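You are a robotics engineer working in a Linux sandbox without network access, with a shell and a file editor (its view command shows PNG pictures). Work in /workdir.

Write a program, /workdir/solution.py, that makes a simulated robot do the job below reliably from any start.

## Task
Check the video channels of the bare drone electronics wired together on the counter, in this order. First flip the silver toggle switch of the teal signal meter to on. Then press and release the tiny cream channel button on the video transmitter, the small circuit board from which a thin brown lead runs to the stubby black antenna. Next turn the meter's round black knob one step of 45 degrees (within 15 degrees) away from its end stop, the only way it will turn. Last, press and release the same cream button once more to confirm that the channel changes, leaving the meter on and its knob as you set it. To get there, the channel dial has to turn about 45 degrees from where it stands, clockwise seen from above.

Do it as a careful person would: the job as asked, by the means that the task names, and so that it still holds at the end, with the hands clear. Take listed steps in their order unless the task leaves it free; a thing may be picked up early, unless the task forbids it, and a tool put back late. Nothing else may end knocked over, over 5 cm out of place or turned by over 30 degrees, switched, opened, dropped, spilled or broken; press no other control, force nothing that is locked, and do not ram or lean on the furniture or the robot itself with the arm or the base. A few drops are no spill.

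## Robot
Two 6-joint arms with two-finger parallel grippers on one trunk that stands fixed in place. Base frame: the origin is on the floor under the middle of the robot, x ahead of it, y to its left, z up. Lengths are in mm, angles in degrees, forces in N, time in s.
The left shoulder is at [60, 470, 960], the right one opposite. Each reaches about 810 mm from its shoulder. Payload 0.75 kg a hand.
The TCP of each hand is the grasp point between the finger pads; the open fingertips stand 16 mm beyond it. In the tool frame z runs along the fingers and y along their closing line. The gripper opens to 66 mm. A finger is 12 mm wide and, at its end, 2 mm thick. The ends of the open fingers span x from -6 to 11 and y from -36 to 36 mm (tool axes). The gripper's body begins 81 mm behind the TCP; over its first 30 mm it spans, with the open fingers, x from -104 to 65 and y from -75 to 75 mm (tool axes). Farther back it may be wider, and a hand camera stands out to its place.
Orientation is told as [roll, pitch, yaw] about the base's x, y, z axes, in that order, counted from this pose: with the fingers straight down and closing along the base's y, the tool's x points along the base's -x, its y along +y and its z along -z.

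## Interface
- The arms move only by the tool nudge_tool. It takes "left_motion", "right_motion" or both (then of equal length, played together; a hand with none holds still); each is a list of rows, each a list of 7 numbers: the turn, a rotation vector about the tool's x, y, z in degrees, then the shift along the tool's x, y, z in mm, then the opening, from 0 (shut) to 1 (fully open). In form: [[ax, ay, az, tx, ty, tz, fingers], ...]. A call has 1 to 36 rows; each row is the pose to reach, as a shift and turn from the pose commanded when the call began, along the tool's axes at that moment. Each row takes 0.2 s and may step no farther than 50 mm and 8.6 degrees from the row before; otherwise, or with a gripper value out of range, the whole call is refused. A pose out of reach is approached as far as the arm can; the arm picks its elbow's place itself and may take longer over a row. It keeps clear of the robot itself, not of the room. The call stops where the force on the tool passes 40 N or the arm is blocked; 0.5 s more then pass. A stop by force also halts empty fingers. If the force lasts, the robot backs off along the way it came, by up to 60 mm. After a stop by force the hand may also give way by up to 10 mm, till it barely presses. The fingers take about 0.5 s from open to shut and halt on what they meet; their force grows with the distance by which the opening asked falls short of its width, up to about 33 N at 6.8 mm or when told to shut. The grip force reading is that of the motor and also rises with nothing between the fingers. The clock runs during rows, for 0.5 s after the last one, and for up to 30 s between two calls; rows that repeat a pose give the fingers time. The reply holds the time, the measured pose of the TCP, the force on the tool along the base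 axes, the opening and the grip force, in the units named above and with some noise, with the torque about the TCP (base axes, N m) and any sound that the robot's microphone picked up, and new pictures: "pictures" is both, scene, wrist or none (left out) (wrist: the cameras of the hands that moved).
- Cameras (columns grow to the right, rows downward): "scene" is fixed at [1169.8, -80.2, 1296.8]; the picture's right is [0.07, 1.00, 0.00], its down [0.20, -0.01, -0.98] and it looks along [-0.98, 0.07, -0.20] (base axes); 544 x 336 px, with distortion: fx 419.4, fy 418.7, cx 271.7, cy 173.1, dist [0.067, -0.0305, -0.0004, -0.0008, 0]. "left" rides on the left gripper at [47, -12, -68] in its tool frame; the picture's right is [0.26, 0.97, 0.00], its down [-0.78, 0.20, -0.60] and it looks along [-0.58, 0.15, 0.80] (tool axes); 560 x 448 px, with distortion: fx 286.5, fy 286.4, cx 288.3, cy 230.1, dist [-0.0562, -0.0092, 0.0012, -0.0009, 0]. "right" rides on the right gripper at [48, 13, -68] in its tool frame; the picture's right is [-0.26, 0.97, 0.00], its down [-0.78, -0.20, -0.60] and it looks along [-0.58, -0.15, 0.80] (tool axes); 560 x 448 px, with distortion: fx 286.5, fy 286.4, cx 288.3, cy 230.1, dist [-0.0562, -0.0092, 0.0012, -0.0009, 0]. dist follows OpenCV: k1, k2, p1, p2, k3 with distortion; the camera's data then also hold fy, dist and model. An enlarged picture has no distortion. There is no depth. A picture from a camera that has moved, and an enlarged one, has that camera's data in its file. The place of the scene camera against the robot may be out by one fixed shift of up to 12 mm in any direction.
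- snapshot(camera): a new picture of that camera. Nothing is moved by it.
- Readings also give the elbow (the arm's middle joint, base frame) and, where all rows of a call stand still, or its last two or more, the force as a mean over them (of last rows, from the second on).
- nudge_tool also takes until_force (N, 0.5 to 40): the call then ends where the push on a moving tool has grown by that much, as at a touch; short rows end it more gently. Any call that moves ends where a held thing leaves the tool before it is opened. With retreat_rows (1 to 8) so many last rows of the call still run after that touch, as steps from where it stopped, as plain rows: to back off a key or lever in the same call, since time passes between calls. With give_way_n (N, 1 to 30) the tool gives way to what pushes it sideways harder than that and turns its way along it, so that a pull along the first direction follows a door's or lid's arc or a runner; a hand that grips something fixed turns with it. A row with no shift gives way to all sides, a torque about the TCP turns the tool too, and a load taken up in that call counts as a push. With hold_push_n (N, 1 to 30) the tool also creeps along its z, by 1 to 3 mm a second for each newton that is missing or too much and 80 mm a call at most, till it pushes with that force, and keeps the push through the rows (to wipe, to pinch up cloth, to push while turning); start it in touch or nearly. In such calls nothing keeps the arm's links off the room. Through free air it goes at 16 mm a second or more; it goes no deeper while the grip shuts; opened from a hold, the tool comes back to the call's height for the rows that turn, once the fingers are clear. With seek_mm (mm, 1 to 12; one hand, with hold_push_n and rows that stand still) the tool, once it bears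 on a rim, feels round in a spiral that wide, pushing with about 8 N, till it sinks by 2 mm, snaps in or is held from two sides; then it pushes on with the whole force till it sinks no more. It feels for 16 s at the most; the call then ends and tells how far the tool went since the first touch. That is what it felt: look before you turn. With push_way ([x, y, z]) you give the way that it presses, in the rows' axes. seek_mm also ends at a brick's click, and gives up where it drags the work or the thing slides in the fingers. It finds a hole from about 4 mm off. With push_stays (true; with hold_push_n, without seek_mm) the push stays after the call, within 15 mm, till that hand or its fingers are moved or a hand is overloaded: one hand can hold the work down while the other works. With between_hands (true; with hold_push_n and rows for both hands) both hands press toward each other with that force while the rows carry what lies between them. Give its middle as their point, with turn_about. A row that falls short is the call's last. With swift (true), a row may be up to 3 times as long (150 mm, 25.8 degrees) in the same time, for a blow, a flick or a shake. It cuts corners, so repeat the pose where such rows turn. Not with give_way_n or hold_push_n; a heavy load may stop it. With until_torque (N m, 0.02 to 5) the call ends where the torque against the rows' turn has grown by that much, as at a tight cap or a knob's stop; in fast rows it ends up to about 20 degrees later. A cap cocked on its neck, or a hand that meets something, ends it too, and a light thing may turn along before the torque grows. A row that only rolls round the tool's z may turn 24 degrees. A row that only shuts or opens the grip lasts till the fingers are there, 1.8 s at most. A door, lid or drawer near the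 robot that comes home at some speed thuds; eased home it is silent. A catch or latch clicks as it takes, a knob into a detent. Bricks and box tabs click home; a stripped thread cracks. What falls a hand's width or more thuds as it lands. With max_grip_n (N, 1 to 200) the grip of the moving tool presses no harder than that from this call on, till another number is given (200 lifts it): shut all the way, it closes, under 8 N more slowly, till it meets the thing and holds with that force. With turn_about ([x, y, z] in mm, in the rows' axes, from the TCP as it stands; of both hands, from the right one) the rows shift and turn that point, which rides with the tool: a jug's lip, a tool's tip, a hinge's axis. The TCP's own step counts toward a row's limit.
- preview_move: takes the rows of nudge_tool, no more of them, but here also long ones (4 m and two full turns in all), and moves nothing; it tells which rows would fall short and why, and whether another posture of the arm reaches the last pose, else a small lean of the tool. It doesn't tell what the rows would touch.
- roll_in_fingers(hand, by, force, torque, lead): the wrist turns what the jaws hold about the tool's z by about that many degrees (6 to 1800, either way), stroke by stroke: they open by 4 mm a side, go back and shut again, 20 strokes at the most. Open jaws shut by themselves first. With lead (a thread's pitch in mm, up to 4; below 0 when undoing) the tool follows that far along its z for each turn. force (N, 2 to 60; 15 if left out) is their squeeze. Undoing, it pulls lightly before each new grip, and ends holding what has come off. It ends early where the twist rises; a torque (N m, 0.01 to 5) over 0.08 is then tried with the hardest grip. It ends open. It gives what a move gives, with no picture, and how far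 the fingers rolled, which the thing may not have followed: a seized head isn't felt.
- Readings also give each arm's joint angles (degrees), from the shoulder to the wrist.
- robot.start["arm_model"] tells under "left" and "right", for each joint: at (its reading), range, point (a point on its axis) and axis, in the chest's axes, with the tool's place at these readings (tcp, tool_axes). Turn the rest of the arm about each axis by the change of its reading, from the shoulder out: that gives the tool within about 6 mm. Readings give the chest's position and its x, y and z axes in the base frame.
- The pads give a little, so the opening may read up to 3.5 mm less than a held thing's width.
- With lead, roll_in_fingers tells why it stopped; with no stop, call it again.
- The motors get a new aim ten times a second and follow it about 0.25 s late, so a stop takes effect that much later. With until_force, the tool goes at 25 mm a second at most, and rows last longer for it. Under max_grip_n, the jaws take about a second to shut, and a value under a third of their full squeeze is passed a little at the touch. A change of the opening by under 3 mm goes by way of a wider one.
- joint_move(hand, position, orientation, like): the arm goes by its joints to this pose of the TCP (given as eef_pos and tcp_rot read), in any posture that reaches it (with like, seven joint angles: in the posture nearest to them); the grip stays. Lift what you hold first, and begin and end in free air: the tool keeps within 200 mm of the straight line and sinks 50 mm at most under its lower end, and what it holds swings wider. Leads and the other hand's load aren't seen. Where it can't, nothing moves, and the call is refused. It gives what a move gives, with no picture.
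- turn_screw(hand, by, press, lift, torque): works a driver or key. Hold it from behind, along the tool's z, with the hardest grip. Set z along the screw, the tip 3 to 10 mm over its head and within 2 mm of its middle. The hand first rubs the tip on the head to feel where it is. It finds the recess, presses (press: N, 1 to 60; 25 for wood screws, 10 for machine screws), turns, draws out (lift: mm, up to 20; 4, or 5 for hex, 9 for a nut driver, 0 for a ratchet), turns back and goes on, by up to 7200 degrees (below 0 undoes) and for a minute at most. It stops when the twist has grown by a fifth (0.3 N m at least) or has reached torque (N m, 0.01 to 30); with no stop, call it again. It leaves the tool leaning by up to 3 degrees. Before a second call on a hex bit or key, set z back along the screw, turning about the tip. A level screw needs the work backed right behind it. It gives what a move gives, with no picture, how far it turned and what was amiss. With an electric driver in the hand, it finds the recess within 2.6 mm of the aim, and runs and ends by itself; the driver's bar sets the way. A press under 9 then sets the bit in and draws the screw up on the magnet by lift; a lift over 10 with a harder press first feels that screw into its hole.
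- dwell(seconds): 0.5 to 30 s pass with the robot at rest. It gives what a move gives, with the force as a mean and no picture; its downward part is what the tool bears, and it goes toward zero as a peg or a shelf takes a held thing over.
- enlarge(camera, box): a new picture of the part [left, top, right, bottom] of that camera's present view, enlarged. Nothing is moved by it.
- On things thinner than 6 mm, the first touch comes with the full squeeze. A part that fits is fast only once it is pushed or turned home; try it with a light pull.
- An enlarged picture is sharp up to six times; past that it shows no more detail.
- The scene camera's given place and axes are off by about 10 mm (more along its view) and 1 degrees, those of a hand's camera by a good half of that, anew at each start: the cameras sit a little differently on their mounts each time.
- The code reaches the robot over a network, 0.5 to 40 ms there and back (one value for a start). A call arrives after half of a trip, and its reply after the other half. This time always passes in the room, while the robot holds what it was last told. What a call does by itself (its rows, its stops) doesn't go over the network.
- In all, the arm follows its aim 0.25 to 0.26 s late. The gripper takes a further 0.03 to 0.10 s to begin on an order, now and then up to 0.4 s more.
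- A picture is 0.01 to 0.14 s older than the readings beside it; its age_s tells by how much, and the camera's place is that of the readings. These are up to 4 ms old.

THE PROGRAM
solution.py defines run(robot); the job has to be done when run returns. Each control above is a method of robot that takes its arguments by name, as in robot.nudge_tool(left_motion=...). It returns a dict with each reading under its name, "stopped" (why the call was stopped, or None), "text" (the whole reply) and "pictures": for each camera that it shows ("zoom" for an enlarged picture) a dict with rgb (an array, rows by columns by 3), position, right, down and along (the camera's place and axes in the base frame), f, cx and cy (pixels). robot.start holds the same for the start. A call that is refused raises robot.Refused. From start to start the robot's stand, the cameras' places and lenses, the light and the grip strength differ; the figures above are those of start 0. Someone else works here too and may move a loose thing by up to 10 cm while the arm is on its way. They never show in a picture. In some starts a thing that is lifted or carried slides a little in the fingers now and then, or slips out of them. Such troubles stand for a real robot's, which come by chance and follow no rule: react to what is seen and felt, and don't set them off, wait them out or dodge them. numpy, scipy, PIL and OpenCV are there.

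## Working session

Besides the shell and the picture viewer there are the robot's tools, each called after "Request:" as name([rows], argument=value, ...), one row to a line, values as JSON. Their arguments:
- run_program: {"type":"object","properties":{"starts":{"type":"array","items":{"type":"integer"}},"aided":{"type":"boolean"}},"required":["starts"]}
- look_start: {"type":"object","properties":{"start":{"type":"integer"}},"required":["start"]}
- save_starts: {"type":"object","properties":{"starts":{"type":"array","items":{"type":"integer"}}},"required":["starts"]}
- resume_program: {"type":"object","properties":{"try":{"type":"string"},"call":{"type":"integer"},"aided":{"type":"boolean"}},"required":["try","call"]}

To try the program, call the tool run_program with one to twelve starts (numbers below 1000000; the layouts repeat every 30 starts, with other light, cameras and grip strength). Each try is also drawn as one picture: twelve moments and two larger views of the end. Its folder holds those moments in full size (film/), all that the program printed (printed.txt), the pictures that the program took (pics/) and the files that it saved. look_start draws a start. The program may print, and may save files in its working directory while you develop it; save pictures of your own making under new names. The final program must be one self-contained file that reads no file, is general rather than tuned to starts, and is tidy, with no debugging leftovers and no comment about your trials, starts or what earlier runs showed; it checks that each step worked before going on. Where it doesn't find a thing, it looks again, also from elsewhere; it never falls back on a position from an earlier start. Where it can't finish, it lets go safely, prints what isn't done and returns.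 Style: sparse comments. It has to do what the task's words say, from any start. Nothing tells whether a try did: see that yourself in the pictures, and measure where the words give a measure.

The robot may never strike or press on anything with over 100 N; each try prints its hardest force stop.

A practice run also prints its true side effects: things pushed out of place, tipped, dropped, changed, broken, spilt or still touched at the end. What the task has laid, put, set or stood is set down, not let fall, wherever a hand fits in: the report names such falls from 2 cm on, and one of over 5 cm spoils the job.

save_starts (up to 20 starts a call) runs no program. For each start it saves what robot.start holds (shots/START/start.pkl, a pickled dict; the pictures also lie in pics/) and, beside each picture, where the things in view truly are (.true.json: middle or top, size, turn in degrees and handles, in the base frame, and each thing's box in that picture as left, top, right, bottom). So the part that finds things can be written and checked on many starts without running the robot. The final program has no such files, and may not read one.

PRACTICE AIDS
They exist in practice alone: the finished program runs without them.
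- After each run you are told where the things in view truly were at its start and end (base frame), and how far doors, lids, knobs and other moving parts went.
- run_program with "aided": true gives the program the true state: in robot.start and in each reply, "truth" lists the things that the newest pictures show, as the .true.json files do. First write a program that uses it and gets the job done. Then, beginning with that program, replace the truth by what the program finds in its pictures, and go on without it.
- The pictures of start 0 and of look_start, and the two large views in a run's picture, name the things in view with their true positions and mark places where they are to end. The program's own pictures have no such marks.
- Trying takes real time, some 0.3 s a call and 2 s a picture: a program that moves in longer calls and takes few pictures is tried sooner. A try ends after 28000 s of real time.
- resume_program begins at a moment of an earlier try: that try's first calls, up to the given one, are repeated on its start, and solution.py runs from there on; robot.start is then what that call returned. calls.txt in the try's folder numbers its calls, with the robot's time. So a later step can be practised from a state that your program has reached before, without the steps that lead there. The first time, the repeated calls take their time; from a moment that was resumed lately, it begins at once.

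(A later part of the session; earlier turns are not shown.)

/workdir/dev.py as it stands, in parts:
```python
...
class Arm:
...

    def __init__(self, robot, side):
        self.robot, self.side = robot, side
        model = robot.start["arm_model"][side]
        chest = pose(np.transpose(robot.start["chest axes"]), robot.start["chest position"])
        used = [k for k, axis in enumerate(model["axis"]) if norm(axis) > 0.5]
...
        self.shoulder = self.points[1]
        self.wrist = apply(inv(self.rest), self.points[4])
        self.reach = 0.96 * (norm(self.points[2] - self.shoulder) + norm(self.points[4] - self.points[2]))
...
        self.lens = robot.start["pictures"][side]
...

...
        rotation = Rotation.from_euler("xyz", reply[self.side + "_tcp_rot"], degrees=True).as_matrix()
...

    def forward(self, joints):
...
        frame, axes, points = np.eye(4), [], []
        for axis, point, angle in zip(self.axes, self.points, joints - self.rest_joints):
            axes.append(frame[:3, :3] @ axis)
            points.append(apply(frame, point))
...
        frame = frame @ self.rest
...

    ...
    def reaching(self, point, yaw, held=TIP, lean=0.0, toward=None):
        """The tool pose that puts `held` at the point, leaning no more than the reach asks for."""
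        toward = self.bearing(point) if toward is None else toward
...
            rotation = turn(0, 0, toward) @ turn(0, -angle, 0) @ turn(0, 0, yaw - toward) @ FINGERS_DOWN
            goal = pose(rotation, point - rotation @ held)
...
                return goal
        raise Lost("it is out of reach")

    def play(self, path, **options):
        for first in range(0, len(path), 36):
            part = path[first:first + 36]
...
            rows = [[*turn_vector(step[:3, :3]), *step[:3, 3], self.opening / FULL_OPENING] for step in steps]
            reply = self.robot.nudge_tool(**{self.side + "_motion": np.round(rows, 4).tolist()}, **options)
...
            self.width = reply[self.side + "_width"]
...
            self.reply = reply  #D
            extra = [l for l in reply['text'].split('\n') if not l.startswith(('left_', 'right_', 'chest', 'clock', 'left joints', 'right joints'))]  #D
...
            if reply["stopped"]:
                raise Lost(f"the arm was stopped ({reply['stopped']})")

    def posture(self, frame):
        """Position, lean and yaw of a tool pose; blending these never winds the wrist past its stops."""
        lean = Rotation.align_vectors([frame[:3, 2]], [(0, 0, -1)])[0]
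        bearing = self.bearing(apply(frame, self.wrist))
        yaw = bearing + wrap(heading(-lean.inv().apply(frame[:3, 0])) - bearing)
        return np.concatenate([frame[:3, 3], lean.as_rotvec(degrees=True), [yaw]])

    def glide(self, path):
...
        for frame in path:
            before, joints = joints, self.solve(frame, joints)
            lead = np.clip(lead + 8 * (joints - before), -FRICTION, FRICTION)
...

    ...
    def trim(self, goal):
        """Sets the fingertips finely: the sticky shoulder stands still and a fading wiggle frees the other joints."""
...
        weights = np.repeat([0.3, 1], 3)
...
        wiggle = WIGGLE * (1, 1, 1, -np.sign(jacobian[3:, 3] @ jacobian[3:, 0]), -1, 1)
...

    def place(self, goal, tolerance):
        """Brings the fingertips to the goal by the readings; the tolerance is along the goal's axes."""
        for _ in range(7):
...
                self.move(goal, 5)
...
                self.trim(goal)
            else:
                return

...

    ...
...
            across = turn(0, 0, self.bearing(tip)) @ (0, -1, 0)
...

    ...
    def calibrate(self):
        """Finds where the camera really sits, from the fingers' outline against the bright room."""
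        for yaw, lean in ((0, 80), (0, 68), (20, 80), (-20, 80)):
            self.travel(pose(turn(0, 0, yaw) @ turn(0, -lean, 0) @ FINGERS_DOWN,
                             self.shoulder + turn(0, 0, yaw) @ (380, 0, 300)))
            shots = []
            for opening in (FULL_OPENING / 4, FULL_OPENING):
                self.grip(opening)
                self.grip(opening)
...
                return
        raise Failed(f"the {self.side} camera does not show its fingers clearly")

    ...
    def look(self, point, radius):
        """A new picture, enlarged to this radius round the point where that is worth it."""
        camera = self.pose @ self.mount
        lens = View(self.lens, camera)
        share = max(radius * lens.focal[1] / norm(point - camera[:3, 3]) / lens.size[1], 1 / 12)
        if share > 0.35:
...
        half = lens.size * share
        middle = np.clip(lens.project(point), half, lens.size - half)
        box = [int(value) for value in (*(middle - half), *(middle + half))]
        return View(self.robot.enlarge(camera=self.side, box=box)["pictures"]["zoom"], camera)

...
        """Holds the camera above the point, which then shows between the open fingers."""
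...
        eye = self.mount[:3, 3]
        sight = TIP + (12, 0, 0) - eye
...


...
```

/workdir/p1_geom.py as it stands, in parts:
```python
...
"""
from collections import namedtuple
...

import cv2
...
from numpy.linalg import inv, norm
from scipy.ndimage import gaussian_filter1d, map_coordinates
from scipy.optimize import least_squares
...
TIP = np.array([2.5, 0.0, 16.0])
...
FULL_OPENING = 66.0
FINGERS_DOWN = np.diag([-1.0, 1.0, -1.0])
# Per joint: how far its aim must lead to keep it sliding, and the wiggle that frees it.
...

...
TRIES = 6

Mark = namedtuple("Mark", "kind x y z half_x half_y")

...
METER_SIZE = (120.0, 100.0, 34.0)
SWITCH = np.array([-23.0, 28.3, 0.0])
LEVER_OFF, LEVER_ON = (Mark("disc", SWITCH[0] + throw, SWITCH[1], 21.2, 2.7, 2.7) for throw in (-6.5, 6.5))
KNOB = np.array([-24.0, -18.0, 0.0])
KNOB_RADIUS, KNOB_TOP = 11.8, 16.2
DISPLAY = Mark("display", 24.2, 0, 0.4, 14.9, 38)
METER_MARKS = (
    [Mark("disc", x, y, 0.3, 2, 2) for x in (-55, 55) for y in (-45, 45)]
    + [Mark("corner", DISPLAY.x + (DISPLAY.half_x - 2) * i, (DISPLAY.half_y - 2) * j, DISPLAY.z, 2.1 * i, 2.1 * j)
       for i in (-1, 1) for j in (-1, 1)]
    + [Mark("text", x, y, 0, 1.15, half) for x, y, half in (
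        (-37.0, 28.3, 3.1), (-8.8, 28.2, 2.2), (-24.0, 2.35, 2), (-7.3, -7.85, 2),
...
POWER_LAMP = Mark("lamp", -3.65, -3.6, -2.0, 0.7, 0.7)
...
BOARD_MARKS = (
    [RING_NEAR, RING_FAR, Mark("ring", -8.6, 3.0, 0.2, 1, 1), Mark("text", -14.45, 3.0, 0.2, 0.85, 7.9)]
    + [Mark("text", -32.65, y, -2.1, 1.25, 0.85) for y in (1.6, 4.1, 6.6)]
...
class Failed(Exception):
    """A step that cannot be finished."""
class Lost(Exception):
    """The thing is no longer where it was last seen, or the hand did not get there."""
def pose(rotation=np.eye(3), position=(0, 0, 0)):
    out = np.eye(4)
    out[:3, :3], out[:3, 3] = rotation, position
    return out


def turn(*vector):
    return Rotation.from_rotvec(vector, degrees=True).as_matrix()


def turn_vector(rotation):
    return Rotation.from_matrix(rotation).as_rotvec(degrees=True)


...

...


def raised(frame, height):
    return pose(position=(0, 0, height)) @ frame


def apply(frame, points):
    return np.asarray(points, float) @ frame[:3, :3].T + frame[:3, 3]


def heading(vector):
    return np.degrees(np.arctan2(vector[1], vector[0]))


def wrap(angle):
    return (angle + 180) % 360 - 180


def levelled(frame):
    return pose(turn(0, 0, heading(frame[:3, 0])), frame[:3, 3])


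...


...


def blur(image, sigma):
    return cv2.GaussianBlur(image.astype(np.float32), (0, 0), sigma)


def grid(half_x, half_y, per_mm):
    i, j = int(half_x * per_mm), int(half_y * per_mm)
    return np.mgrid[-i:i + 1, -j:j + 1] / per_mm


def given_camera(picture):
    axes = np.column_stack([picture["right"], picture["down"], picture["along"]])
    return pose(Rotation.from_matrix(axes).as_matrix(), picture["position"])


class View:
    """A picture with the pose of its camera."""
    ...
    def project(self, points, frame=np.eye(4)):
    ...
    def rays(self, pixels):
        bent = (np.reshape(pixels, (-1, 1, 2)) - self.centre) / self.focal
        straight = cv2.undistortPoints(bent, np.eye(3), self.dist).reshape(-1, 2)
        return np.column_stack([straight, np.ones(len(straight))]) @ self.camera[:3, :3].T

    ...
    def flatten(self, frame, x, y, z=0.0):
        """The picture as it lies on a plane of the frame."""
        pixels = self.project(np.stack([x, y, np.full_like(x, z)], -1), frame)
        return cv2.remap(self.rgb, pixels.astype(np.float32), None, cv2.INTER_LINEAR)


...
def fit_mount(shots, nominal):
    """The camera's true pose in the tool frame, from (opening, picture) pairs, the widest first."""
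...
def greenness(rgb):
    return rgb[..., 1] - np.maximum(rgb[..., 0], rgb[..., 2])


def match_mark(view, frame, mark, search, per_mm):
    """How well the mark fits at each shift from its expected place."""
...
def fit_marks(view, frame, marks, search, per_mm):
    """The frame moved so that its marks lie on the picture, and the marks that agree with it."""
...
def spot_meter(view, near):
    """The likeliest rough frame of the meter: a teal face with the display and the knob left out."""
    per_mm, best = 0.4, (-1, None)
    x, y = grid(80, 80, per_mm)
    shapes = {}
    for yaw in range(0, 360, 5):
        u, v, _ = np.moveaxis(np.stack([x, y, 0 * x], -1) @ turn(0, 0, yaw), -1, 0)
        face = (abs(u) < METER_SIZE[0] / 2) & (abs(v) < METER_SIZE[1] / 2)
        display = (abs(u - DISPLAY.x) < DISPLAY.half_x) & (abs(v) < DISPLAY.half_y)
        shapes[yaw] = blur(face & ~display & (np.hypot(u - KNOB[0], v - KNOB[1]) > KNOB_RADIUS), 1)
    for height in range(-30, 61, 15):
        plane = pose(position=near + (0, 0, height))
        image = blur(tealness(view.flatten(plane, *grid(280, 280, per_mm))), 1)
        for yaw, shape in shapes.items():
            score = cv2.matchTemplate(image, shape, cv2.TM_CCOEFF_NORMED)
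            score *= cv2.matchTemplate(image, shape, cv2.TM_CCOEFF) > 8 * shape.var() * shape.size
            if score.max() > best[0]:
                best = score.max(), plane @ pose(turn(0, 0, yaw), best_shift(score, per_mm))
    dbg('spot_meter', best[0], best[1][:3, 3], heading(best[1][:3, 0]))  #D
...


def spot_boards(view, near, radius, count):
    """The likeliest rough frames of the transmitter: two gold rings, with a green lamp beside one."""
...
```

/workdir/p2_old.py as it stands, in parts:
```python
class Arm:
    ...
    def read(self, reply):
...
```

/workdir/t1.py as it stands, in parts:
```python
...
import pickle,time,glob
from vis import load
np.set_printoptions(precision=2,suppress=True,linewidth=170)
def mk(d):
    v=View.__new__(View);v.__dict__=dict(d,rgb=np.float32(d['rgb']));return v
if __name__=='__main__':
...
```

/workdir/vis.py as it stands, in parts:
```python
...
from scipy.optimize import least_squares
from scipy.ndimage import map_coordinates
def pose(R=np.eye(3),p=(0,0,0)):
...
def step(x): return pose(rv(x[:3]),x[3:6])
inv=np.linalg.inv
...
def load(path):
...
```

```bash
cd /workdir && cp p2_arm.py p2_old.py && cat > p2_arm.py <<'EOF'
class Arm:
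    """One arm. `pose` and `joints` are its readings, `aim` the joint angles last commanded."""

    def __init__(self, robot, side):
        self.robot, self.side = robot, side
        model = robot.start["arm_model"][side]
        chest = pose(np.transpose(robot.start["chest axes"]), robot.start["chest position"])
        used = [k for k, axis in enumerate(model["axis"]) if norm(axis) > 0.5]
        self.points = apply(chest, model["point"])[used]
        self.axes = [axis / norm(axis) for axis in np.array(model["axis"])[used] @ chest[:3, :3].T]
        self.rest_joints = self.joints = self.aim = np.array(model["at"])[used]
        self.rest = self.pose = self.reported_pose(robot.start)
        self.shoulder = self.points[1]
        self.wrist = apply(inv(self.rest), self.points[4])
        self.reach = 0.96 * (norm(self.points[2] - self.shoulder) + norm(self.points[4] - self.points[2]))
        self.sag = np.zeros(6)
        self.opening = self.width = FULL_OPENING
        self.clicks = 0
        self.lens = robot.start["pictures"][side]
        self.mount = None

    def reported_pose(self, reply):
        rotation = Rotation.from_euler("xyz", reply[self.side + "_tcp_rot"], degrees=True).as_matrix()
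        return pose(rotation @ FINGERS_DOWN, reply[self.side + "_eef_pos"])

    def forward(self, joints):
        """The tool's pose at these joint angles, and its Jacobian (turn, then shift of the fingertips)."""
        frame, axes, points = np.eye(4), [], []
        for axis, point, angle in zip(self.axes, self.points, joints - self.rest_joints):
            axes.append(frame[:3, :3] @ axis)
            points.append(apply(frame, point))
            frame = frame @ swing(axis * angle, point)
        frame = frame @ self.rest
        return frame, np.hstack([axes, np.radians(np.cross(axes, apply(frame, TIP) - points))]).T

    def solve(self, goal, joints):
        for _ in range(40):
            frame, jacobian = self.forward(joints)
            error = way_to(goal, frame)
            if abs(error).max() < 1e-3:
                break
            change = np.linalg.solve(jacobian.T @ jacobian + 1e-4 * np.eye(6), jacobian.T @ error)
            joints = joints + change * min(1, 10 / abs(change).max())
        return joints

    def bearing(self, point):
        return heading(point - self.shoulder)

    def reaches(self, goal):
        return norm(apply(goal, self.wrist) - self.shoulder) < self.reach

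    def reaching(self, point, yaw, held=TIP, lean=0.0, toward=None):
        """The tool pose that puts `held` at the point, leaning no more than the reach asks for."""
        toward = self.bearing(point) if toward is None else toward
        for angle in np.arange(lean, 65):
            rotation = turn(0, 0, toward) @ turn(0, -angle, 0) @ turn(0, 0, yaw - toward) @ FINGERS_DOWN
            goal = pose(rotation, point - rotation @ held)
            if self.reaches(goal):
                return goal
        raise Lost("it is out of reach")

    def play(self, path, **options):
        for first in range(0, len(path), 36):
            part = path[first:first + 36]
            back = inv(self.forward(self.aim)[0])
            steps = [back @ self.forward(joints)[0] for joints in part]
            rows = [[*turn_vector(step[:3, :3]), *step[:3, 3], self.opening / FULL_OPENING] for step in steps]
            reply = self.robot.nudge_tool(**{self.side + "_motion": np.round(rows, 4).tolist()}, **options)
            self.pose = self.reported_pose(reply)
            self.joints = self.solve(self.pose, part[-1])
            self.aim = self.joints if reply["stopped"] else part[-1]
            self.width = reply[self.side + "_width"]
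            self.clicks += "click" in reply["text"]
            self.reply = reply  #D
            extra = [l for l in reply['text'].split('\n') if not l.startswith(('left_', 'right_', 'chest', 'clock', 'left joints', 'right joints'))]  #D
            if extra: dbg('   !!', reply['clock'], extra)  #D
            if reply["stopped"]:
                raise Lost(f"the arm was stopped ({reply['stopped']})")

    def posture(self, frame):
        """Position, lean and yaw of a tool pose; blending these never winds the wrist past its stops."""
        lean = Rotation.align_vectors([frame[:3, 2]], [(0, 0, -1)])[0]
        bearing = self.bearing(apply(frame, self.wrist))
        yaw = bearing + wrap(heading(-lean.inv().apply(frame[:3, 0])) - bearing)
        return np.concatenate([frame[:3, 3], lean.as_rotvec(degrees=True), [yaw]])

    def glide(self, path):
        """Follows the poses with each joint's aim ahead by its friction, and learns the sag at their end."""
        joints, lead, rows = self.joints, 0, []
        for frame in path:
            before, joints = joints, self.solve(frame, joints)
            lead = np.clip(lead + 8 * (joints - before), -FRICTION, FRICTION)
            rows.append(joints + self.sag + lead)
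        self.play([self.joints + self.sag] + rows + rows[-1:] * 3 + [joints + self.sag] * 2)
        self.sag = np.clip(self.sag + 0.5 * (joints - self.joints), -1.5, 1.5)

    def move(self, goal, step=25.0):
        start, end = self.posture(self.pose), self.posture(goal)
        change = end - start
        count = int(max(norm(change[:3]) / step, (norm(change[3:6]) + abs(change[6])) / 6)) + 1
        self.glide([pose(turn(*blend[3:6]) @ turn(0, 0, blend[6]) @ FINGERS_DOWN, blend[:3])
                    for blend in np.linspace(start, end, count + 1)[1:]])

    def trim(self, goal):
        """Sets the fingertips finely: the sticky shoulder stands still and a fading wiggle frees the other joints."""
        jacobian = self.forward(self.joints)[1] * (1 - SHOULDER)
        weights = np.repeat([0.3, 1], 3)
        change = np.linalg.lstsq(jacobian * weights[:, None], way_to(goal, self.pose) * weights, rcond=1e-3)[0]
        joints = self.joints + change
        wiggle = WIGGLE * (1, 1, 1, -np.sign(jacobian[3:, 3] @ jacobian[3:, 0]), -1, 1)
        shares = [0] + [(1 - k / 26) * (-1) ** k for k in range(24)] + [0, 0]
        self.play([joints + self.sag + wiggle * share for share in shares])
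        self.sag = np.clip(self.sag + 0.5 * (joints - self.joints), -1.5, 1.5)

    def place(self, goal, tolerance):
        """Brings the fingertips to the goal by the readings; the tolerance is along the goal's axes."""
        for _ in range(7):
            error = miss(goal, self.pose)
            askew = norm(way_to(goal, self.pose)[:3]) > 5
            dbg('   place', error, way_to(goal, self.pose)[:3], self.sag)  #D
            if askew or norm(error) > 9:
                self.move(goal, 5)
            elif (abs(error) > tolerance).any():
                self.trim(goal)
            else:
                return

    def dip(self, depths):
        """Lowers the aim by the shoulder alone, so the fingertips keep their place over the counter."""
        rate = self.forward(self.joints)[1][5] @ SHOULDER
        self.play([self.aim - SHOULDER * depth / rate for depth in depths])

    def grip(self, opening, **options):
        self.opening = opening
        self.play([self.aim] * 3, **options)

    def rise(self):
        """Takes the fingertips straight up to travelling height, leaning the hand if the reach asks for it."""
        tip, height = apply(self.pose, TIP), apply(self.rest, TIP)[2] - 60
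        if tip[2] < height - 10:
            across = turn(0, 0, self.bearing(tip)) @ (0, -1, 0)
            goals = [raised(swing(across * angle, tip) @ self.pose, height - tip[2]) for angle in range(60)]
            self.move(next(filter(self.reaches, goals), goals[-1]), 15)

    def travel(self, goal):
        self.rise()
        self.opening = FULL_OPENING
        self.move(goal)

    def park(self):
        if norm(self.pose[:3, 3] - self.rest[:3, 3]) > 30:
            self.travel(self.rest)

    def calibrate(self):
        """Finds where the camera really sits, from the fingers' outline against the bright room."""
        for yaw, lean in ((0, 80), (0, 68), (20, 80), (-20, 80)):
            self.travel(pose(turn(0, 0, yaw) @ turn(0, -lean, 0) @ FINGERS_DOWN,
                             self.shoulder + turn(0, 0, yaw) @ (380, 0, 300)))
            shots = []
            for opening in (FULL_OPENING / 4, FULL_OPENING):
                self.grip(opening)
                self.grip(opening)
                shots.insert(0, (self.width, self.snapshot()))
            self.mount = fit_mount(shots, inv(self.rest) @ given_camera(self.lens))
            if self.mount is not None:
                return
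        raise Failed(f"the {self.side} camera does not show its fingers clearly")

    def snapshot(self):
        return self.robot.snapshot(camera=self.side)["pictures"][self.side]

    def look(self, point, radius):
        """A new picture, enlarged to this radius round the point where that is worth it."""
        camera = self.pose @ self.mount
        lens = View(self.lens, camera)
        share = max(radius * lens.focal[1] / norm(point - camera[:3, 3]) / lens.size[1], 1 / 12)
        if share > 0.35:
            return View(self.snapshot(), camera)
        half = lens.size * share
        middle = np.clip(lens.project(point), half, lens.size - half)
        box = [int(value) for value in (*(middle - half), *(middle + half))]
        return View(self.robot.enlarge(camera=self.side, box=box)["pictures"]["zoom"], camera)

    def overlook(self, point, distance, spin):
        """Holds the camera above the point, which then shows between the open fingers."""
        if self.mount is None:
            self.calibrate()
        eye = self.mount[:3, 3]
        sight = TIP + (12, 0, 0) - eye
        yaw = self.bearing(point) + (spin if self.side == "left" else -spin)
        self.travel(self.reaching(point, yaw, eye + distance * sight / norm(sight), lean=15))


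EOF
python3 - <<'EOF'
s=open('p1_geom.py').read()
s=s.replace('''FRICTION = np.array([0.1, 0.9, 0.3, 0.2, 0.15, 0.2])
WIGGLE = np.array([0.45, 0.0, 0.95, 0.8, 0.8, 0.8])
''','''FRICTION = np.array([0.1, 1.1, 0.4, 0.2, 0.2, 0.2])
WIGGLE = np.array([0.45, 0.0, 1.1, 0.8, 0.8, 0.8])
SHOULDER = np.eye(6)[1]
''')
s=s.replace('''def raised(frame''','''def swing(vector, pivot):
    return pose(turn(*vector), pivot - turn(*vector) @ pivot)


def raised(frame''')
s=s.replace('''def blur(image''','''def way_to(goal, hand):
    return np.append(turn_vector(goal[:3, :3] @ hand[:3, :3].T), apply(goal, TIP) - apply(hand, TIP))


def miss(goal, hand):
    """How far the fingertips are off, along the goal's axes."""
    return apply(inv(goal) @ hand, TIP) - TIP


def blur(image''')
s=s.replace("    print('","    dbg('")
s=s.replace('''BOARD_MARKS = (''','''CHANNEL_LAMPS = [Mark("lamp", -3.75, y, -2.0, 0.6, 0.3) for y in (2.2, 0.9, -0.35, -1.6)]
BOARD_MARKS = (''')
s=s.replace(''', Mark("text", -14.45, 3.0, 0.2, 0.85, 7.9)]''',''', Mark("text", -14.45, 3.0, 0.2, 0.85, 7.9)]''')
s=s.replace("    return best[1] if best[0] > 0.45 else None","    return [best[1]] if best[0] > 0.45 else []")
open('p1_geom.py','w').write(s)
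EOF
cat > p3_things.py <<'EOF'
class Thing:
    """Something on the counter. `frame` is its pose as the camera of `arm` last saw it, in `view`."""

    def __init__(self, arms, height):
        self.arms, self.height = arms, height
        self.arm = self.frame = self.view = None

    def track(self, search, guess=None):
        guess = self.frame if guess is None else guess
        view = self.arm.look(apply(guess, self.middle), self.radius + search)
        frame, agreeing = fit_marks(view, guess, self.marks, search, self.per_mm)
        log(self, view, guess, frame, agreeing)  #D
        if len(agreeing) < 6:
            raise Lost(f"the {self.name} does not show where it was")
        self.frame, self.view = frame, view

    def inspect(self, point, distance, spin):
        """Looks down on the point with the nearer arm, and finds the thing round it."""
        self.arm, other = sorted(self.arms, key=lambda arm: norm(point - arm.shoulder) - 30 * (arm is self.arm))
        other.park()
        self.arm.overlook(point, distance, spin)
        known = [self.frame] if self.frame is not None and norm(self.frame[:3, 3] - point) < 50 else []
        for guess in chain(known, self.guesses(point)):
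            with suppress(Lost):
                return self.track(18, guess)
        raise Lost(f"the {self.name} is not in view")

    def locate(self):
        """Leaves a camera straight over the thing, searching the counter if need be."""
        for spin in (150, 90):
            lookouts = [np.array([x, y, self.height]) for x, y in LOOKOUTS]
            if self.frame is not None:
                lookouts.sort(key=lambda point: norm(point - self.frame[:3, 3]))
                with suppress(Lost):
                    return self.inspect(self.frame[:3, 3], NEAR_VIEW, spin)
            for point in lookouts:
                with suppress(Lost):
                    self.inspect(point, FAR_VIEW, spin)
                    return self.inspect(self.frame[:3, 3], NEAR_VIEW, spin)
        raise Failed(f"the {self.name} was not found")

    def hand(self):
        return inv(self.frame) @ self.arm.pose

    def reaching(self, point, yaw, **options):
        level = levelled(self.frame)
        return inv(level) @ self.arm.reaching(apply(level, point), yaw, **options)

    def goal(self, hand):
        """The reading that puts the hand at this pose on the thing.

        The thing lies level, so a tilt that it seems to have is the camera's and must not slant the way there.
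        """
        way = way_to(hand, self.hand())[3:]
        self.frame = pose(position=(levelled(self.frame) - self.frame)[:3, :3] @ way) @ self.frame
        return self.frame @ hand

    def approach(self, point, yaw, **options):
        self.arm.move(self.goal(self.reaching((*point[:2], 105), yaw, **options)))
        self.track(15)

    def servo(self, hand, tolerance):
        """Brings the hand to this pose on the thing by sight; the tolerance is along the hand's axes."""
        for _ in range(5):
            self.arm.place(self.goal(hand), 0.8 * np.array(tolerance))
            self.track(8)
            if (abs(miss(hand, self.hand())) < tolerance).all():
                return
        raise Lost(f"the hand does not settle over the {self.name}")


class Meter(Thing):
    name, marks, per_mm, middle, radius = "meter", METER_MARKS, 4, (0, 0, 0), 75

    def guesses(self, near):
        yield from spot_meter(self.arm.look(near, 300), near)

    def is_on(self):
        x, y = grid(DISPLAY.half_x - 4, DISPLAY.half_y - 4, 3)
        green = greenness(blur(self.view.flatten(self.frame, x + DISPLAY.x, y, DISPLAY.z), 1))
        writing = cv2.morphologyEx(green, cv2.MORPH_TOPHAT, np.ones((31, 31)))
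        dbg('is_on', np.percentile(writing, (50, 90)), [match_mark(self.view, self.frame, m, 1.5, 4).max() for m in (LEVER_OFF, LEVER_ON)])  #D
        return np.percentile(writing, 90) > 15

    def dial(self):
        """The clockwise angle of the knob's white pointer."""
        angles, radii = np.mgrid[0:360, 3:9.6:0.5]
        cos, sin = np.cos(np.radians(angles)), np.sin(np.radians(angles))
        left, middle, right = (
            self.view.flatten(self.frame, KNOB[0] + radii * sin + aside * cos, KNOB[1] + radii * cos - aside * sin,
                              KNOB_TOP).min(2) for aside in (-2, 0, 2))
        ridge = gaussian_filter1d((middle - np.maximum(left, right)).mean(1), 4, mode="wrap")
        dbg('dial', wrap(ridge.argmax()), ridge.max())  #D
        if ridge.max() < 15:
            raise Lost("the knob's pointer does not show")
        return wrap(float(ridge.argmax()))

    def flip_switch(self):
        """Pushes the lever with the shut fingers, slightly downward so that the light meter keeps its hold."""
        arm = self.arm
        bearing = arm.bearing(apply(self.frame, SWITCH))
        spins = [wrap(heading(self.frame[:3, 0]) + side - bearing) for side in (-90, 90)]
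        yaw = bearing + max((spin for spin in spins if abs(spin) < 165), key=abs)
        start, end = SWITCH + (-18, 0, 16), SWITCH + (-1.5, 0, 10)
        self.approach(SWITCH, yaw)
        above = self.reaching(SWITCH + (0, 0, 50), yaw)
        self.servo(above, 5)
        arm.grip(1)

        def at(point):
            return self.goal(pose(position=point - apply(above, TIP)) @ above)

        arm.move(at(start + (-3, 0, 18)), 5)
        arm.place(at(start), 2)
        dbg('push from', apply(self.hand(), TIP))  #D
        arm.move(at(end), 1.5)
        dbg('push to', apply(self.hand(), TIP))  #D
        arm.move(at(end + (-14, 0, 25)), 5)

    def turn_knob(self, angle):
        arm = self.arm
        angle = np.clip(angle, -60, 60)
        yaw = arm.bearing(apply(self.frame, KNOB)) + angle / 2
        self.approach(KNOB, yaw, toward=yaw)
        arm.opening = loose = 2 * KNOB_RADIUS + 20
        self.servo(self.reaching(KNOB + (0, 0, 35), yaw, toward=yaw), 4)
        self.servo(self.reaching(KNOB + (0, 0, 7.5), yaw, toward=yaw), (1.8, 1.2, 2))
        try:
            arm.grip(0, max_grip_n=10)
            dbg('gripped', arm.width)  #D
            if abs(arm.width - 2 * KNOB_RADIUS) > 4:
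                raise Lost("the fingers did not close on the knob")
            axis, pivot = -self.frame[:3, 2], apply(self.frame, KNOB)
            arm.glide([swing(axis * part, pivot) @ arm.pose for part in np.linspace(0, angle, 25)[1:]])
            dbg('turned', apply(self.hand(), TIP), arm.width)  #D
        finally:
            arm.grip(loose)


class Transmitter(Thing):
    name, marks, per_mm, middle, radius = "transmitter", BOARD_MARKS, 10, (-15, 2, 0), 20

    def guesses(self, near):
        yield from spot_boards(self.arm.look(near, 140), near, 160, 3)

    def channel(self):
        """Which of the red channel lamps are lit."""
        glow = []
        for lamp in CHANNEL_LAMPS:
            x, y = grid(lamp.half_x, lamp.half_y, 10)
            red, green, _ = self.view.flatten(self.frame, x + lamp.x, y + lamp.y, lamp.z).mean((0, 1))
            glow.append(red - green)
            dbg('lamp', red, green, _)  #D
        return [value > 50 for value in glow]

    def press_button(self, depth):
        """Presses with the edge of the shut fingers, which fits between the shield and the antenna plug."""
        arm = self.arm
        spot, yaw = np.array([2.2, -0.3, 0]), heading(self.frame[:3, 0])
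        self.approach(spot, yaw)
        arm.opening = 1
        self.servo(self.reaching(spot + (0, 0, 40), yaw), 6)
        self.servo(self.reaching(spot + (0, 0, 17), yaw), (1.2, 0.6, 4))
        for _ in range(12):
            if apply(self.hand(), TIP)[2] > 8:
                arm.dip((1, 2, 3, 3))
        self.track(5)
        *aside, gap = apply(self.hand(), TIP) - spot
        if (np.abs(aside) > (2.2, 1.3)).any():
            raise Lost("the fingertips drifted off the button")
        stroke = gap + depth
        arm.dip([*np.arange(1.5, stroke, 1.5), stroke, stroke, stroke, 0, -15, -30, -40])


def carry_out(thing, read, is_done, act):
    """Acts on the thing till a fresh look shows the step done; both get what it read at first and reads now."""
    first = None
    for tries in range(TRIES + 1):
        try:
            thing.locate()
            now = read()
            first = now if first is None else first
            if is_done(first, now):
                return
            if tries < TRIES:
                act(first, now, tries)
        except Lost as trouble:
            print(f"Looking again: {trouble}.")
            dbg('LOST', trouble)  #D
    raise Failed(f"the {thing.name} does not show it after {TRIES} tries")


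def run(robot):
    arms = [Arm(robot, side) for side in ("right", "left")]
    meter = Meter(arms, arms[0].shoulder[2])
    carry_out(meter, meter.is_on, lambda first, now: now, lambda first, now, tries: meter.flip_switch())
    board = Transmitter(arms, meter.frame[2, 3] - METER_SIZE[2] + 6)
    carry_out(board, board.channel, lambda first, now: now != first, lambda first, now, tries: board.press_button(7 + 3 * tries))
    carry_out(meter, meter.dial, lambda first, now: abs(wrap(first + 45 - now)) < 8, lambda first, now, tries: meter.turn_knob(wrap(first + 45 - now)))
    global TRIES; TRIES = 1
    try: carry_out(board, board.channel, lambda first, now: now != first, lambda first, now, tries: board.press_button(7 + 3 * tries))
    except Failed as e: print(e)
    meter.locate(); meter.is_on(); meter.dial()
    for arm in arms:
        arm.park()


OBS = []  #D
def dbg(*a):  #D
    with open('log.txt', 'a') as f: print(*a, file=f)  #D
def log(thing, view, guess, frame, agreeing):  #D
    import pickle  #D
    OBS.append((thing.name, dict(view.__dict__, rgb=np.uint8(view.rgb)), guess.copy(), frame.copy(), thing.arm.pose))  #D
    pickle.dump(OBS[-1], open('obs%03d.pkl' % len(OBS), 'wb'))  #D
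    dbg('see', len(OBS), thing.name, thing.arm.side, 't', thing.arm.reply['clock'], 'n', len(agreeing), frame[:3, 3], turn_vector(frame[:3, :3] @ inv(levelled(frame))[:3, :3])[:2], '%.1f' % heading(frame[:3, 0]), 'tip', apply(inv(frame) @ thing.arm.pose, TIP))  #D
np.set_printoptions(precision=2, suppress=True, linewidth=170)  #D
EOF
python3 - <<'EOF'
s=open('p1_geom.py').read()
s=s.replace('''from collections import namedtuple
''','''from collections import namedtuple
from contextlib import suppress
from itertools import chain
''').replace("import map_coordinates","import gaussian_filter1d, map_coordinates")
s=s.replace('''Mark = namedtuple''','''# Places that cover what the arms can reach, the middle first, and the camera's distance from what it looks at.
LOOKOUTS = [(x, y) for x in (480, 330, 630) for y in (0, 180, -180, 360, -360, 540, -540)]
FAR_VIEW, NEAR_VIEW = 280, 225
TRIES = 6

Mark = namedtuple''')
open('p1_geom.py','w').write(s)
EOF
cat > build.sh <<'EOF'
cat p1_geom.py p2_arm.py p3_things.py > dev.py
grep -v '#D$' dev.py | sed -e :a -e '/^\n*$/{$d;N;ba' -e '}' > final.py
cp ${1:-dev}.py solution.py; python3 -c "import solution"
EOF
sed -i 's/^from p1_geom import \*/from dev import */' t1.py; sh build.sh
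```

```text
(no output)
```

Request:
run_program(starts=[0])

```text
start 0: the program ran to its end; ended at 222 s after 83 calls; force stops 0; side effects: none; picture: runs/017_start0/film.png
truly, at the start (base frame, mm): meter power switch middle [443.0, -42.0, 987.0], turned to -18.0 degrees (shut -18.0, open 18.0); channel dial middle [446.0, -88.0, 985.0], turned to -0.0 degrees (shut 0.0, open 180.0); battery pack middle [461.0, 455.0, 949.0], turned -87.0 degrees; black battery lead middle [462.0, 406.0, 949.0]; balance lead middle [464.0, 407.0, 946.0]; red battery lead middle [468.0, 406.0, 949.0]; balance plug middle [459.0, 385.0, 942.0], turned -134.0 degrees; third drone motor bell middle [400.0, 308.0, 950.0], turned to -0.0 degrees (shut 0.0, open 360.0); battery plug middle [468.0, 377.0, 943.0], turned 78.0 degrees; drone power socket middle [469.0, 371.0, 943.0], turned 78.0 degrees; motor leads middle [432.0, 304.0, 946.0]; red power lead middle [477.0, 337.0, 942.0]; fourth drone motor middle [413.0, 267.0, 947.0], turned 9.0 degrees; motor leads middle [436.0, 281.0, 945.0]; fourth drone motor bell middle [411.0, 258.0, 947.0], turned to 0.2 degrees (shut 0.0, open 360.0); flight stack case lid middle [546.0, 375.0, 974.0], turned to -0.0 degrees (shut 0.0, open 170.0)
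truly, at the end (base frame, mm): meter power switch middle [452.0, -40.0, 987.0], turned to 18.0 degrees (shut -18.0, open 18.0); channel dial middle [445.0, -86.0, 985.0], turned to 42.1 degrees (shut 0.0, open 180.0); battery pack middle [461.0, 455.0, 949.0], turned -87.0 degrees; black battery lead middle [462.0, 406.0, 949.0]; red battery lead middle [468.0, 406.0, 949.0]; third drone motor bell middle [400.0, 308.0, 950.0], turned to -0.0 degrees (shut 0.0, open 360.0); battery plug middle [468.0, 377.0, 943.0], turned 78.0 degrees; drone power socket middle [469.0, 371.0, 943.0], turned 78.0 degrees; motor leads middle [432.0, 304.0, 946.0]; red power lead middle [477.0, 337.0, 942.0]; fourth drone motor middle [413.0, 267.0, 947.0], turned 9.0 degrees; motor leads middle [436.0, 281.0, 945.0]; fourth drone motor bell middle [411.0, 258.0, 947.0], turned to 0.2 degrees (shut 0.0, open 360.0); flight stack case lid middle [546.0, 375.0, 974.0], turned to -0.0 degrees (shut 0.0, open 170.0); speed controller board middle [474.0, 307.0, 946.0], turned -86.0 degrees; flight stack case middle [554.0, 382.0, 973.0], turned -51.0 degrees
truly, parts that move: meter power switch turns from -18 (shut) to 18 (open) degrees: -18 at the start, -18 to 18 on the way, 18 at the end; channel dial turns from 0 (shut) to 180 (open) degrees: -0 at the start, -0 to 42.1 on the way, 42.1 at the end; third drone motor bell turns from 0 (shut) to 360 (open) degrees: -0 at the start, -0 to -0 on the way, -0 at the end; fourth drone motor bell turns from 0 (shut) to 360 (open) degrees: 0.2 at the start, 0.2 to 0.2 on the way, 0.2 at the end; flight stack case lid turns from 0 (shut) to 170 (open) degrees: -0 at the start, -0 to -0 on the way, -0 at the end; throttle stick turns from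 -26 (shut) to 26 (open) degrees: -26 at the start, -26 to -26 on the way, -26 at the end; first drone motor bell turns from 0 (shut) to 360 (open) degrees: -0 at the start, -0 to -0 on the way, -0 at the end; second drone motor bell turns from 0 (shut) to 360 (open) degrees: 0 at the start, 0 to 0 on the way, 0 at the end
Looking again: the transmitter does not show where it was.
Looking again: the transmitter does not show where it was.
```

```bash
cd /workdir && cat runs/017*/log.txt
```

```text
mount [ 34.47  10.59 -62.55] [-0.08 -0.45 -0.08] 0.1940200224168516 149
spot_meter 0.9652619 [465.  -72.5 975.1] 0.0
see 1 meter right t 17.8 n 15 [465.66 -71.38 970.29] [0.12 0.94] -0.1 tip [-25.02  23.87 163.14]
see 2 meter right t 21.2 n 15 [466.07 -70.84 971.65] [0.11 0.81] -0.1 tip [-17.71 -19.4  139.57]
is_on [2.04 3.25] [np.float32(0.98436904), np.float32(0.0131177865)]
see 3 meter right t 23.8 n 15 [467.34 -72.2  971.34] [0.2  1.05] -0.2 tip [-21.52  29.12 100.17]
   place [ 11.25   9.77 -47.94] [-4.65  4.77  0.21] [-0.17 -1.01  0.03  0.49 -0.12 -0.11]
   place [-0.87 -1.02  0.52] [ 0.26 -0.17 -0.17] [-0.19 -0.99 -0.06  0.49 -0.2  -0.03]
see 4 meter right t 27.7 n 12 [468.25 -72.49 971.88] [0.3 1.1] -0.3 tip [-23.94  27.75  48.5 ]
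   place [  2.12  -0.02 -13.98] [ 0.35 -0.22  0.28] [-0.16 -1.11 -0.22  0.55 -0.13 -0.14]
   place [ 0.72 -0.91 -0.89] [ 0.05 -0.02 -0.08] [-0.22 -1.1  -0.15  0.57 -0.24 -0.17]
push from [-42.08  28.83  16.83]
   !! 39.1 ['heard: click']
push to [-24.16  28.02  10.84]
see 5 meter right t 47.3 n 15 [466.3  -70.35 971.55] [0.09 0.84] -0.7 tip [-15.54 -20.81 138.35]
is_on [ 6.12 25.67] [np.float32(-0.038173545), np.float32(0.9776481)]
spot_board 0.42 [494.5  -42.   943.55] 84.0
spot_board 0.42 [539.5   60.   943.55] -152.0
spot_board 0.41 [502.   -74.5  943.55] -96.0
see 6 transmitter right t 49.9 n 0 [508.01 -44.23 945.34] [-15.72   1.75] 82.8 tip [-59.87  62.13 173.37]
see 7 transmitter right t 49.9 n 0 [533.4   75.1  943.55] [0. 0.] -152.0 tip [135.81  65.67 184.65]
see 8 transmitter right t 49.9 n 0 [501.59 -74.08 944.39] [ 2.13 10.25] -96.0 tip [-24.61 -92.03 169.55]
mount [ 47.77 -12.72 -69.45] [-0.16  0.56 -0.53] 0.18904545868657704 155
spot_board 0.65 [520.   128.5  943.55] -72.0
spot_board 0.41 [511.   156.5  943.55] -88.0
spot_board 0.38 [507.5  213.   943.55] -148.0
see 9 transmitter left t 77.2 n 10 [519.9  128.59 946.79] [ 1.86 -1.52] -71.0 tip [-55.43 -16.78 173.09]
see 10 transmitter left t 81.1 n 10 [516.42 127.18 945.23] [ 2.89 -2.17] -71.2 tip [ -8.29   4.68 128.07]
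lamp 245.65894 196.62758 191.56158
lamp 250.2175 200.57178 196.35469
lamp 248.88715 199.58257 193.01189
lamp 73.5961 90.14994 19.008392
see 11 transmitter left t 90.4 n 5 [516.75 122.96 946.64] [-0.38 -3.44] -71.9 tip [  6.03   1.37 101.91]
LOST the transmitter does not show where it was
see 12 transmitter left t 101.7 n 10 [516.82 126.97 945.52] [ 2.93 -2.34] -71.2 tip [ -8.77  -0.54 128.71]
lamp 240.75172 187.23459 181.57864
lamp 246.38037 191.36276 186.4195
lamp 243.79613 190.8021 184.97781
lamp 70.27938 85.781654 17.857347
see 13 meter right t 114.8 n 15 [466.82 -70.2  971.53] [0.1  0.83] -0.8 tip [-14.68 -20.63 133.2 ]
dial 0 158.76976
see 14 meter right t 123.5 n 13 [468.94 -67.72 973.21] [0.58 0.85] -0.8 tip [-25.45 -18.71 102.91]
   place [ -8.51   2.28 -67.36] [-8.8   3.83  0.34] [-0.26 -0.89  0.1   0.53 -0.13 -0.24]
   place [ 0.81 -0.82  3.38] [ 0.43 -0.27 -0.1 ] [-0.24 -1.12  0.19  0.58 -0.25 -0.17]
   place [ 0.16  0.09 -2.26] [ 0.21 -0.29 -0.12] [-0.22 -1.13  0.43  0.55 -0.48 -0.12]
see 15 meter right t 134.2 n 11 [469.87 -69.07 973.44] [0.57 1.05] -0.9 tip [-24.29 -17.78  36.9 ]
   place [ -2.72   0.96 -29.26] [-2.57  1.07 -0.05] [-0.22 -1.13  0.43  0.55 -0.48 -0.12]
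   place [ 1.99 -1.05  2.17] [ 0.13 -0.27  0.03] [-0.11 -1.05  0.07  0.49 -0.35 -0.03]
   place [-1.05  0.29 -2.94] [-0.41  0.27 -0.04] [-0.11 -1.    0.25  0.44 -0.4  -0.02]
   place [0.12 0.26 0.06] [ 0.02 -0.01  0.05] [-0.13 -1.1   0.44  0.45 -0.59 -0.06]
see 16 meter right t 149.1 n 10 [470.38 -69.22 973.42] [0.63 1.09] -0.9 tip [-24.25 -18.16   7.46]
gripped 23.2
turned [-23.82 -17.72   8.57] 23.2
see 17 meter right t 169.6 n 15 [466.2  -70.   971.46] [0.06 0.84] -2.8 tip [-13.9  -21.41 139.87]
dial 44 147.97762
see 18 transmitter left t 182.3 n 10 [516.25 126.66 944.95] [ 2.97 -2.3 ] -71.3 tip [ -7.29   2.85 121.09]
lamp 243.19037 194.30618 188.83351
lamp 248.34753 198.79224 194.3571
lamp 247.38808 196.65546 191.70119
lamp 72.78421 89.46378 19.03022
see 19 transmitter left t 191.6 n 5 [516.62 122.74 946.72] [-0.39 -3.44] -72.0 tip [ 6.23  0.53 98.34]
LOST the transmitter does not show where it was
see 20 transmitter left t 202.9 n 10 [516.83 127.07 945.46] [ 2.97 -2.39] -71.2 tip [ -8.21   0.04 129.91]
lamp 245.34738 194.0218 189.07776
lamp 247.76799 197.06143 192.61143
lamp 246.62111 196.35278 189.9319
lamp 74.59714 90.50254 21.039652
see 21 meter right t 215.8 n 15 [466.29 -70.08 971.51] [0.01 0.91] -2.8 tip [-14.04 -20.5  132.44]
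is_on [ 8.59 28.83] [np.float32(-0.054853708), np.float32(0.98214704)]
dial 43 164.73279
```

```bash
cd /workdir && cat > t5.py <<'EOF'
from t1 import *
import sys
out=[]
for a in sys.argv[1:]:
    r,k=a.split(':');name,d,F0,F,P=pickle.load(open(glob.glob('runs/%s*/obs%03d.pkl'%(r,int(k)))[0],'rb'))[:5];v=mk(d)
    F,ag=fit_marks(v,F0,BOARD_MARKS,15,10);print(len(ag),turn_vector(F[:3,:3]@turn(0,0,72)),np.array([match_mark(v,F,m,.5,10).max() for m in BOARD_MARKS]),norm(fit_marks.last[2],axis=1).round(1))
    X,Y=np.mgrid[5:-38:-1/15,16:-11:-1/15];im=np.uint8(v.flatten(F,X,Y,.2)).copy()
    for m,u in zip(*fit_marks.last[:2]):
        c=inv(F)@v.camera;ray=v.rays(u)[0]@F[:3,:3];p=c[:3,3]+ray*(.2-c[2,3])/ray[2]
        e=(m.half_x,m.half_y) if m.kind=='corner' else (0,0)
        cv2.circle(im,(int((16-p[1]-e[1])*15),int((5-p[0]-e[0])*15)),3,(0,0,255) if m in ag else (255,0,0),-1)
    out.append(im)
cv2.imwrite('pics/a.png',np.hstack(out)[...,::-1])
EOF
python3 t5.py 017:9 017:10 017:11 013:14
```

```text
10 [ 1.85 -1.54  0.97] [0.89 0.96 0.89 0.58 0.95 0.96 0.95 0.97 0.96 0.98 0.93] [0.8 0.8 0.8 0.2 0.1 0.3 0.8 1.5 0.8 1.6]
10 [ 2.87 -2.19  0.75] [0.89 0.97 0.89 0.24 0.93 0.95 0.93 0.96 0.97 0.97 0.96] [1.5 0.5 0.8 0.2 0.1 0.3 1.1 0.8 0.7 0.7]
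5 [-0.38 -3.44  0.15] [ 0.9  -0.02  0.22  0.68  0.    0.   -0.02  0.98  0.86  0.98  0.25] [0.3 1.1 0.5 0.6 0.2]
8 [ 1.23 -3.11  0.25] [0.9  0.96 0.14 0.68 0.95 0.96 0.95 0.97 0.85 0.98 0.17] [0.2 1.5 0.9 0.2 0.3 0.3 0.9 4.4 0.8]
```

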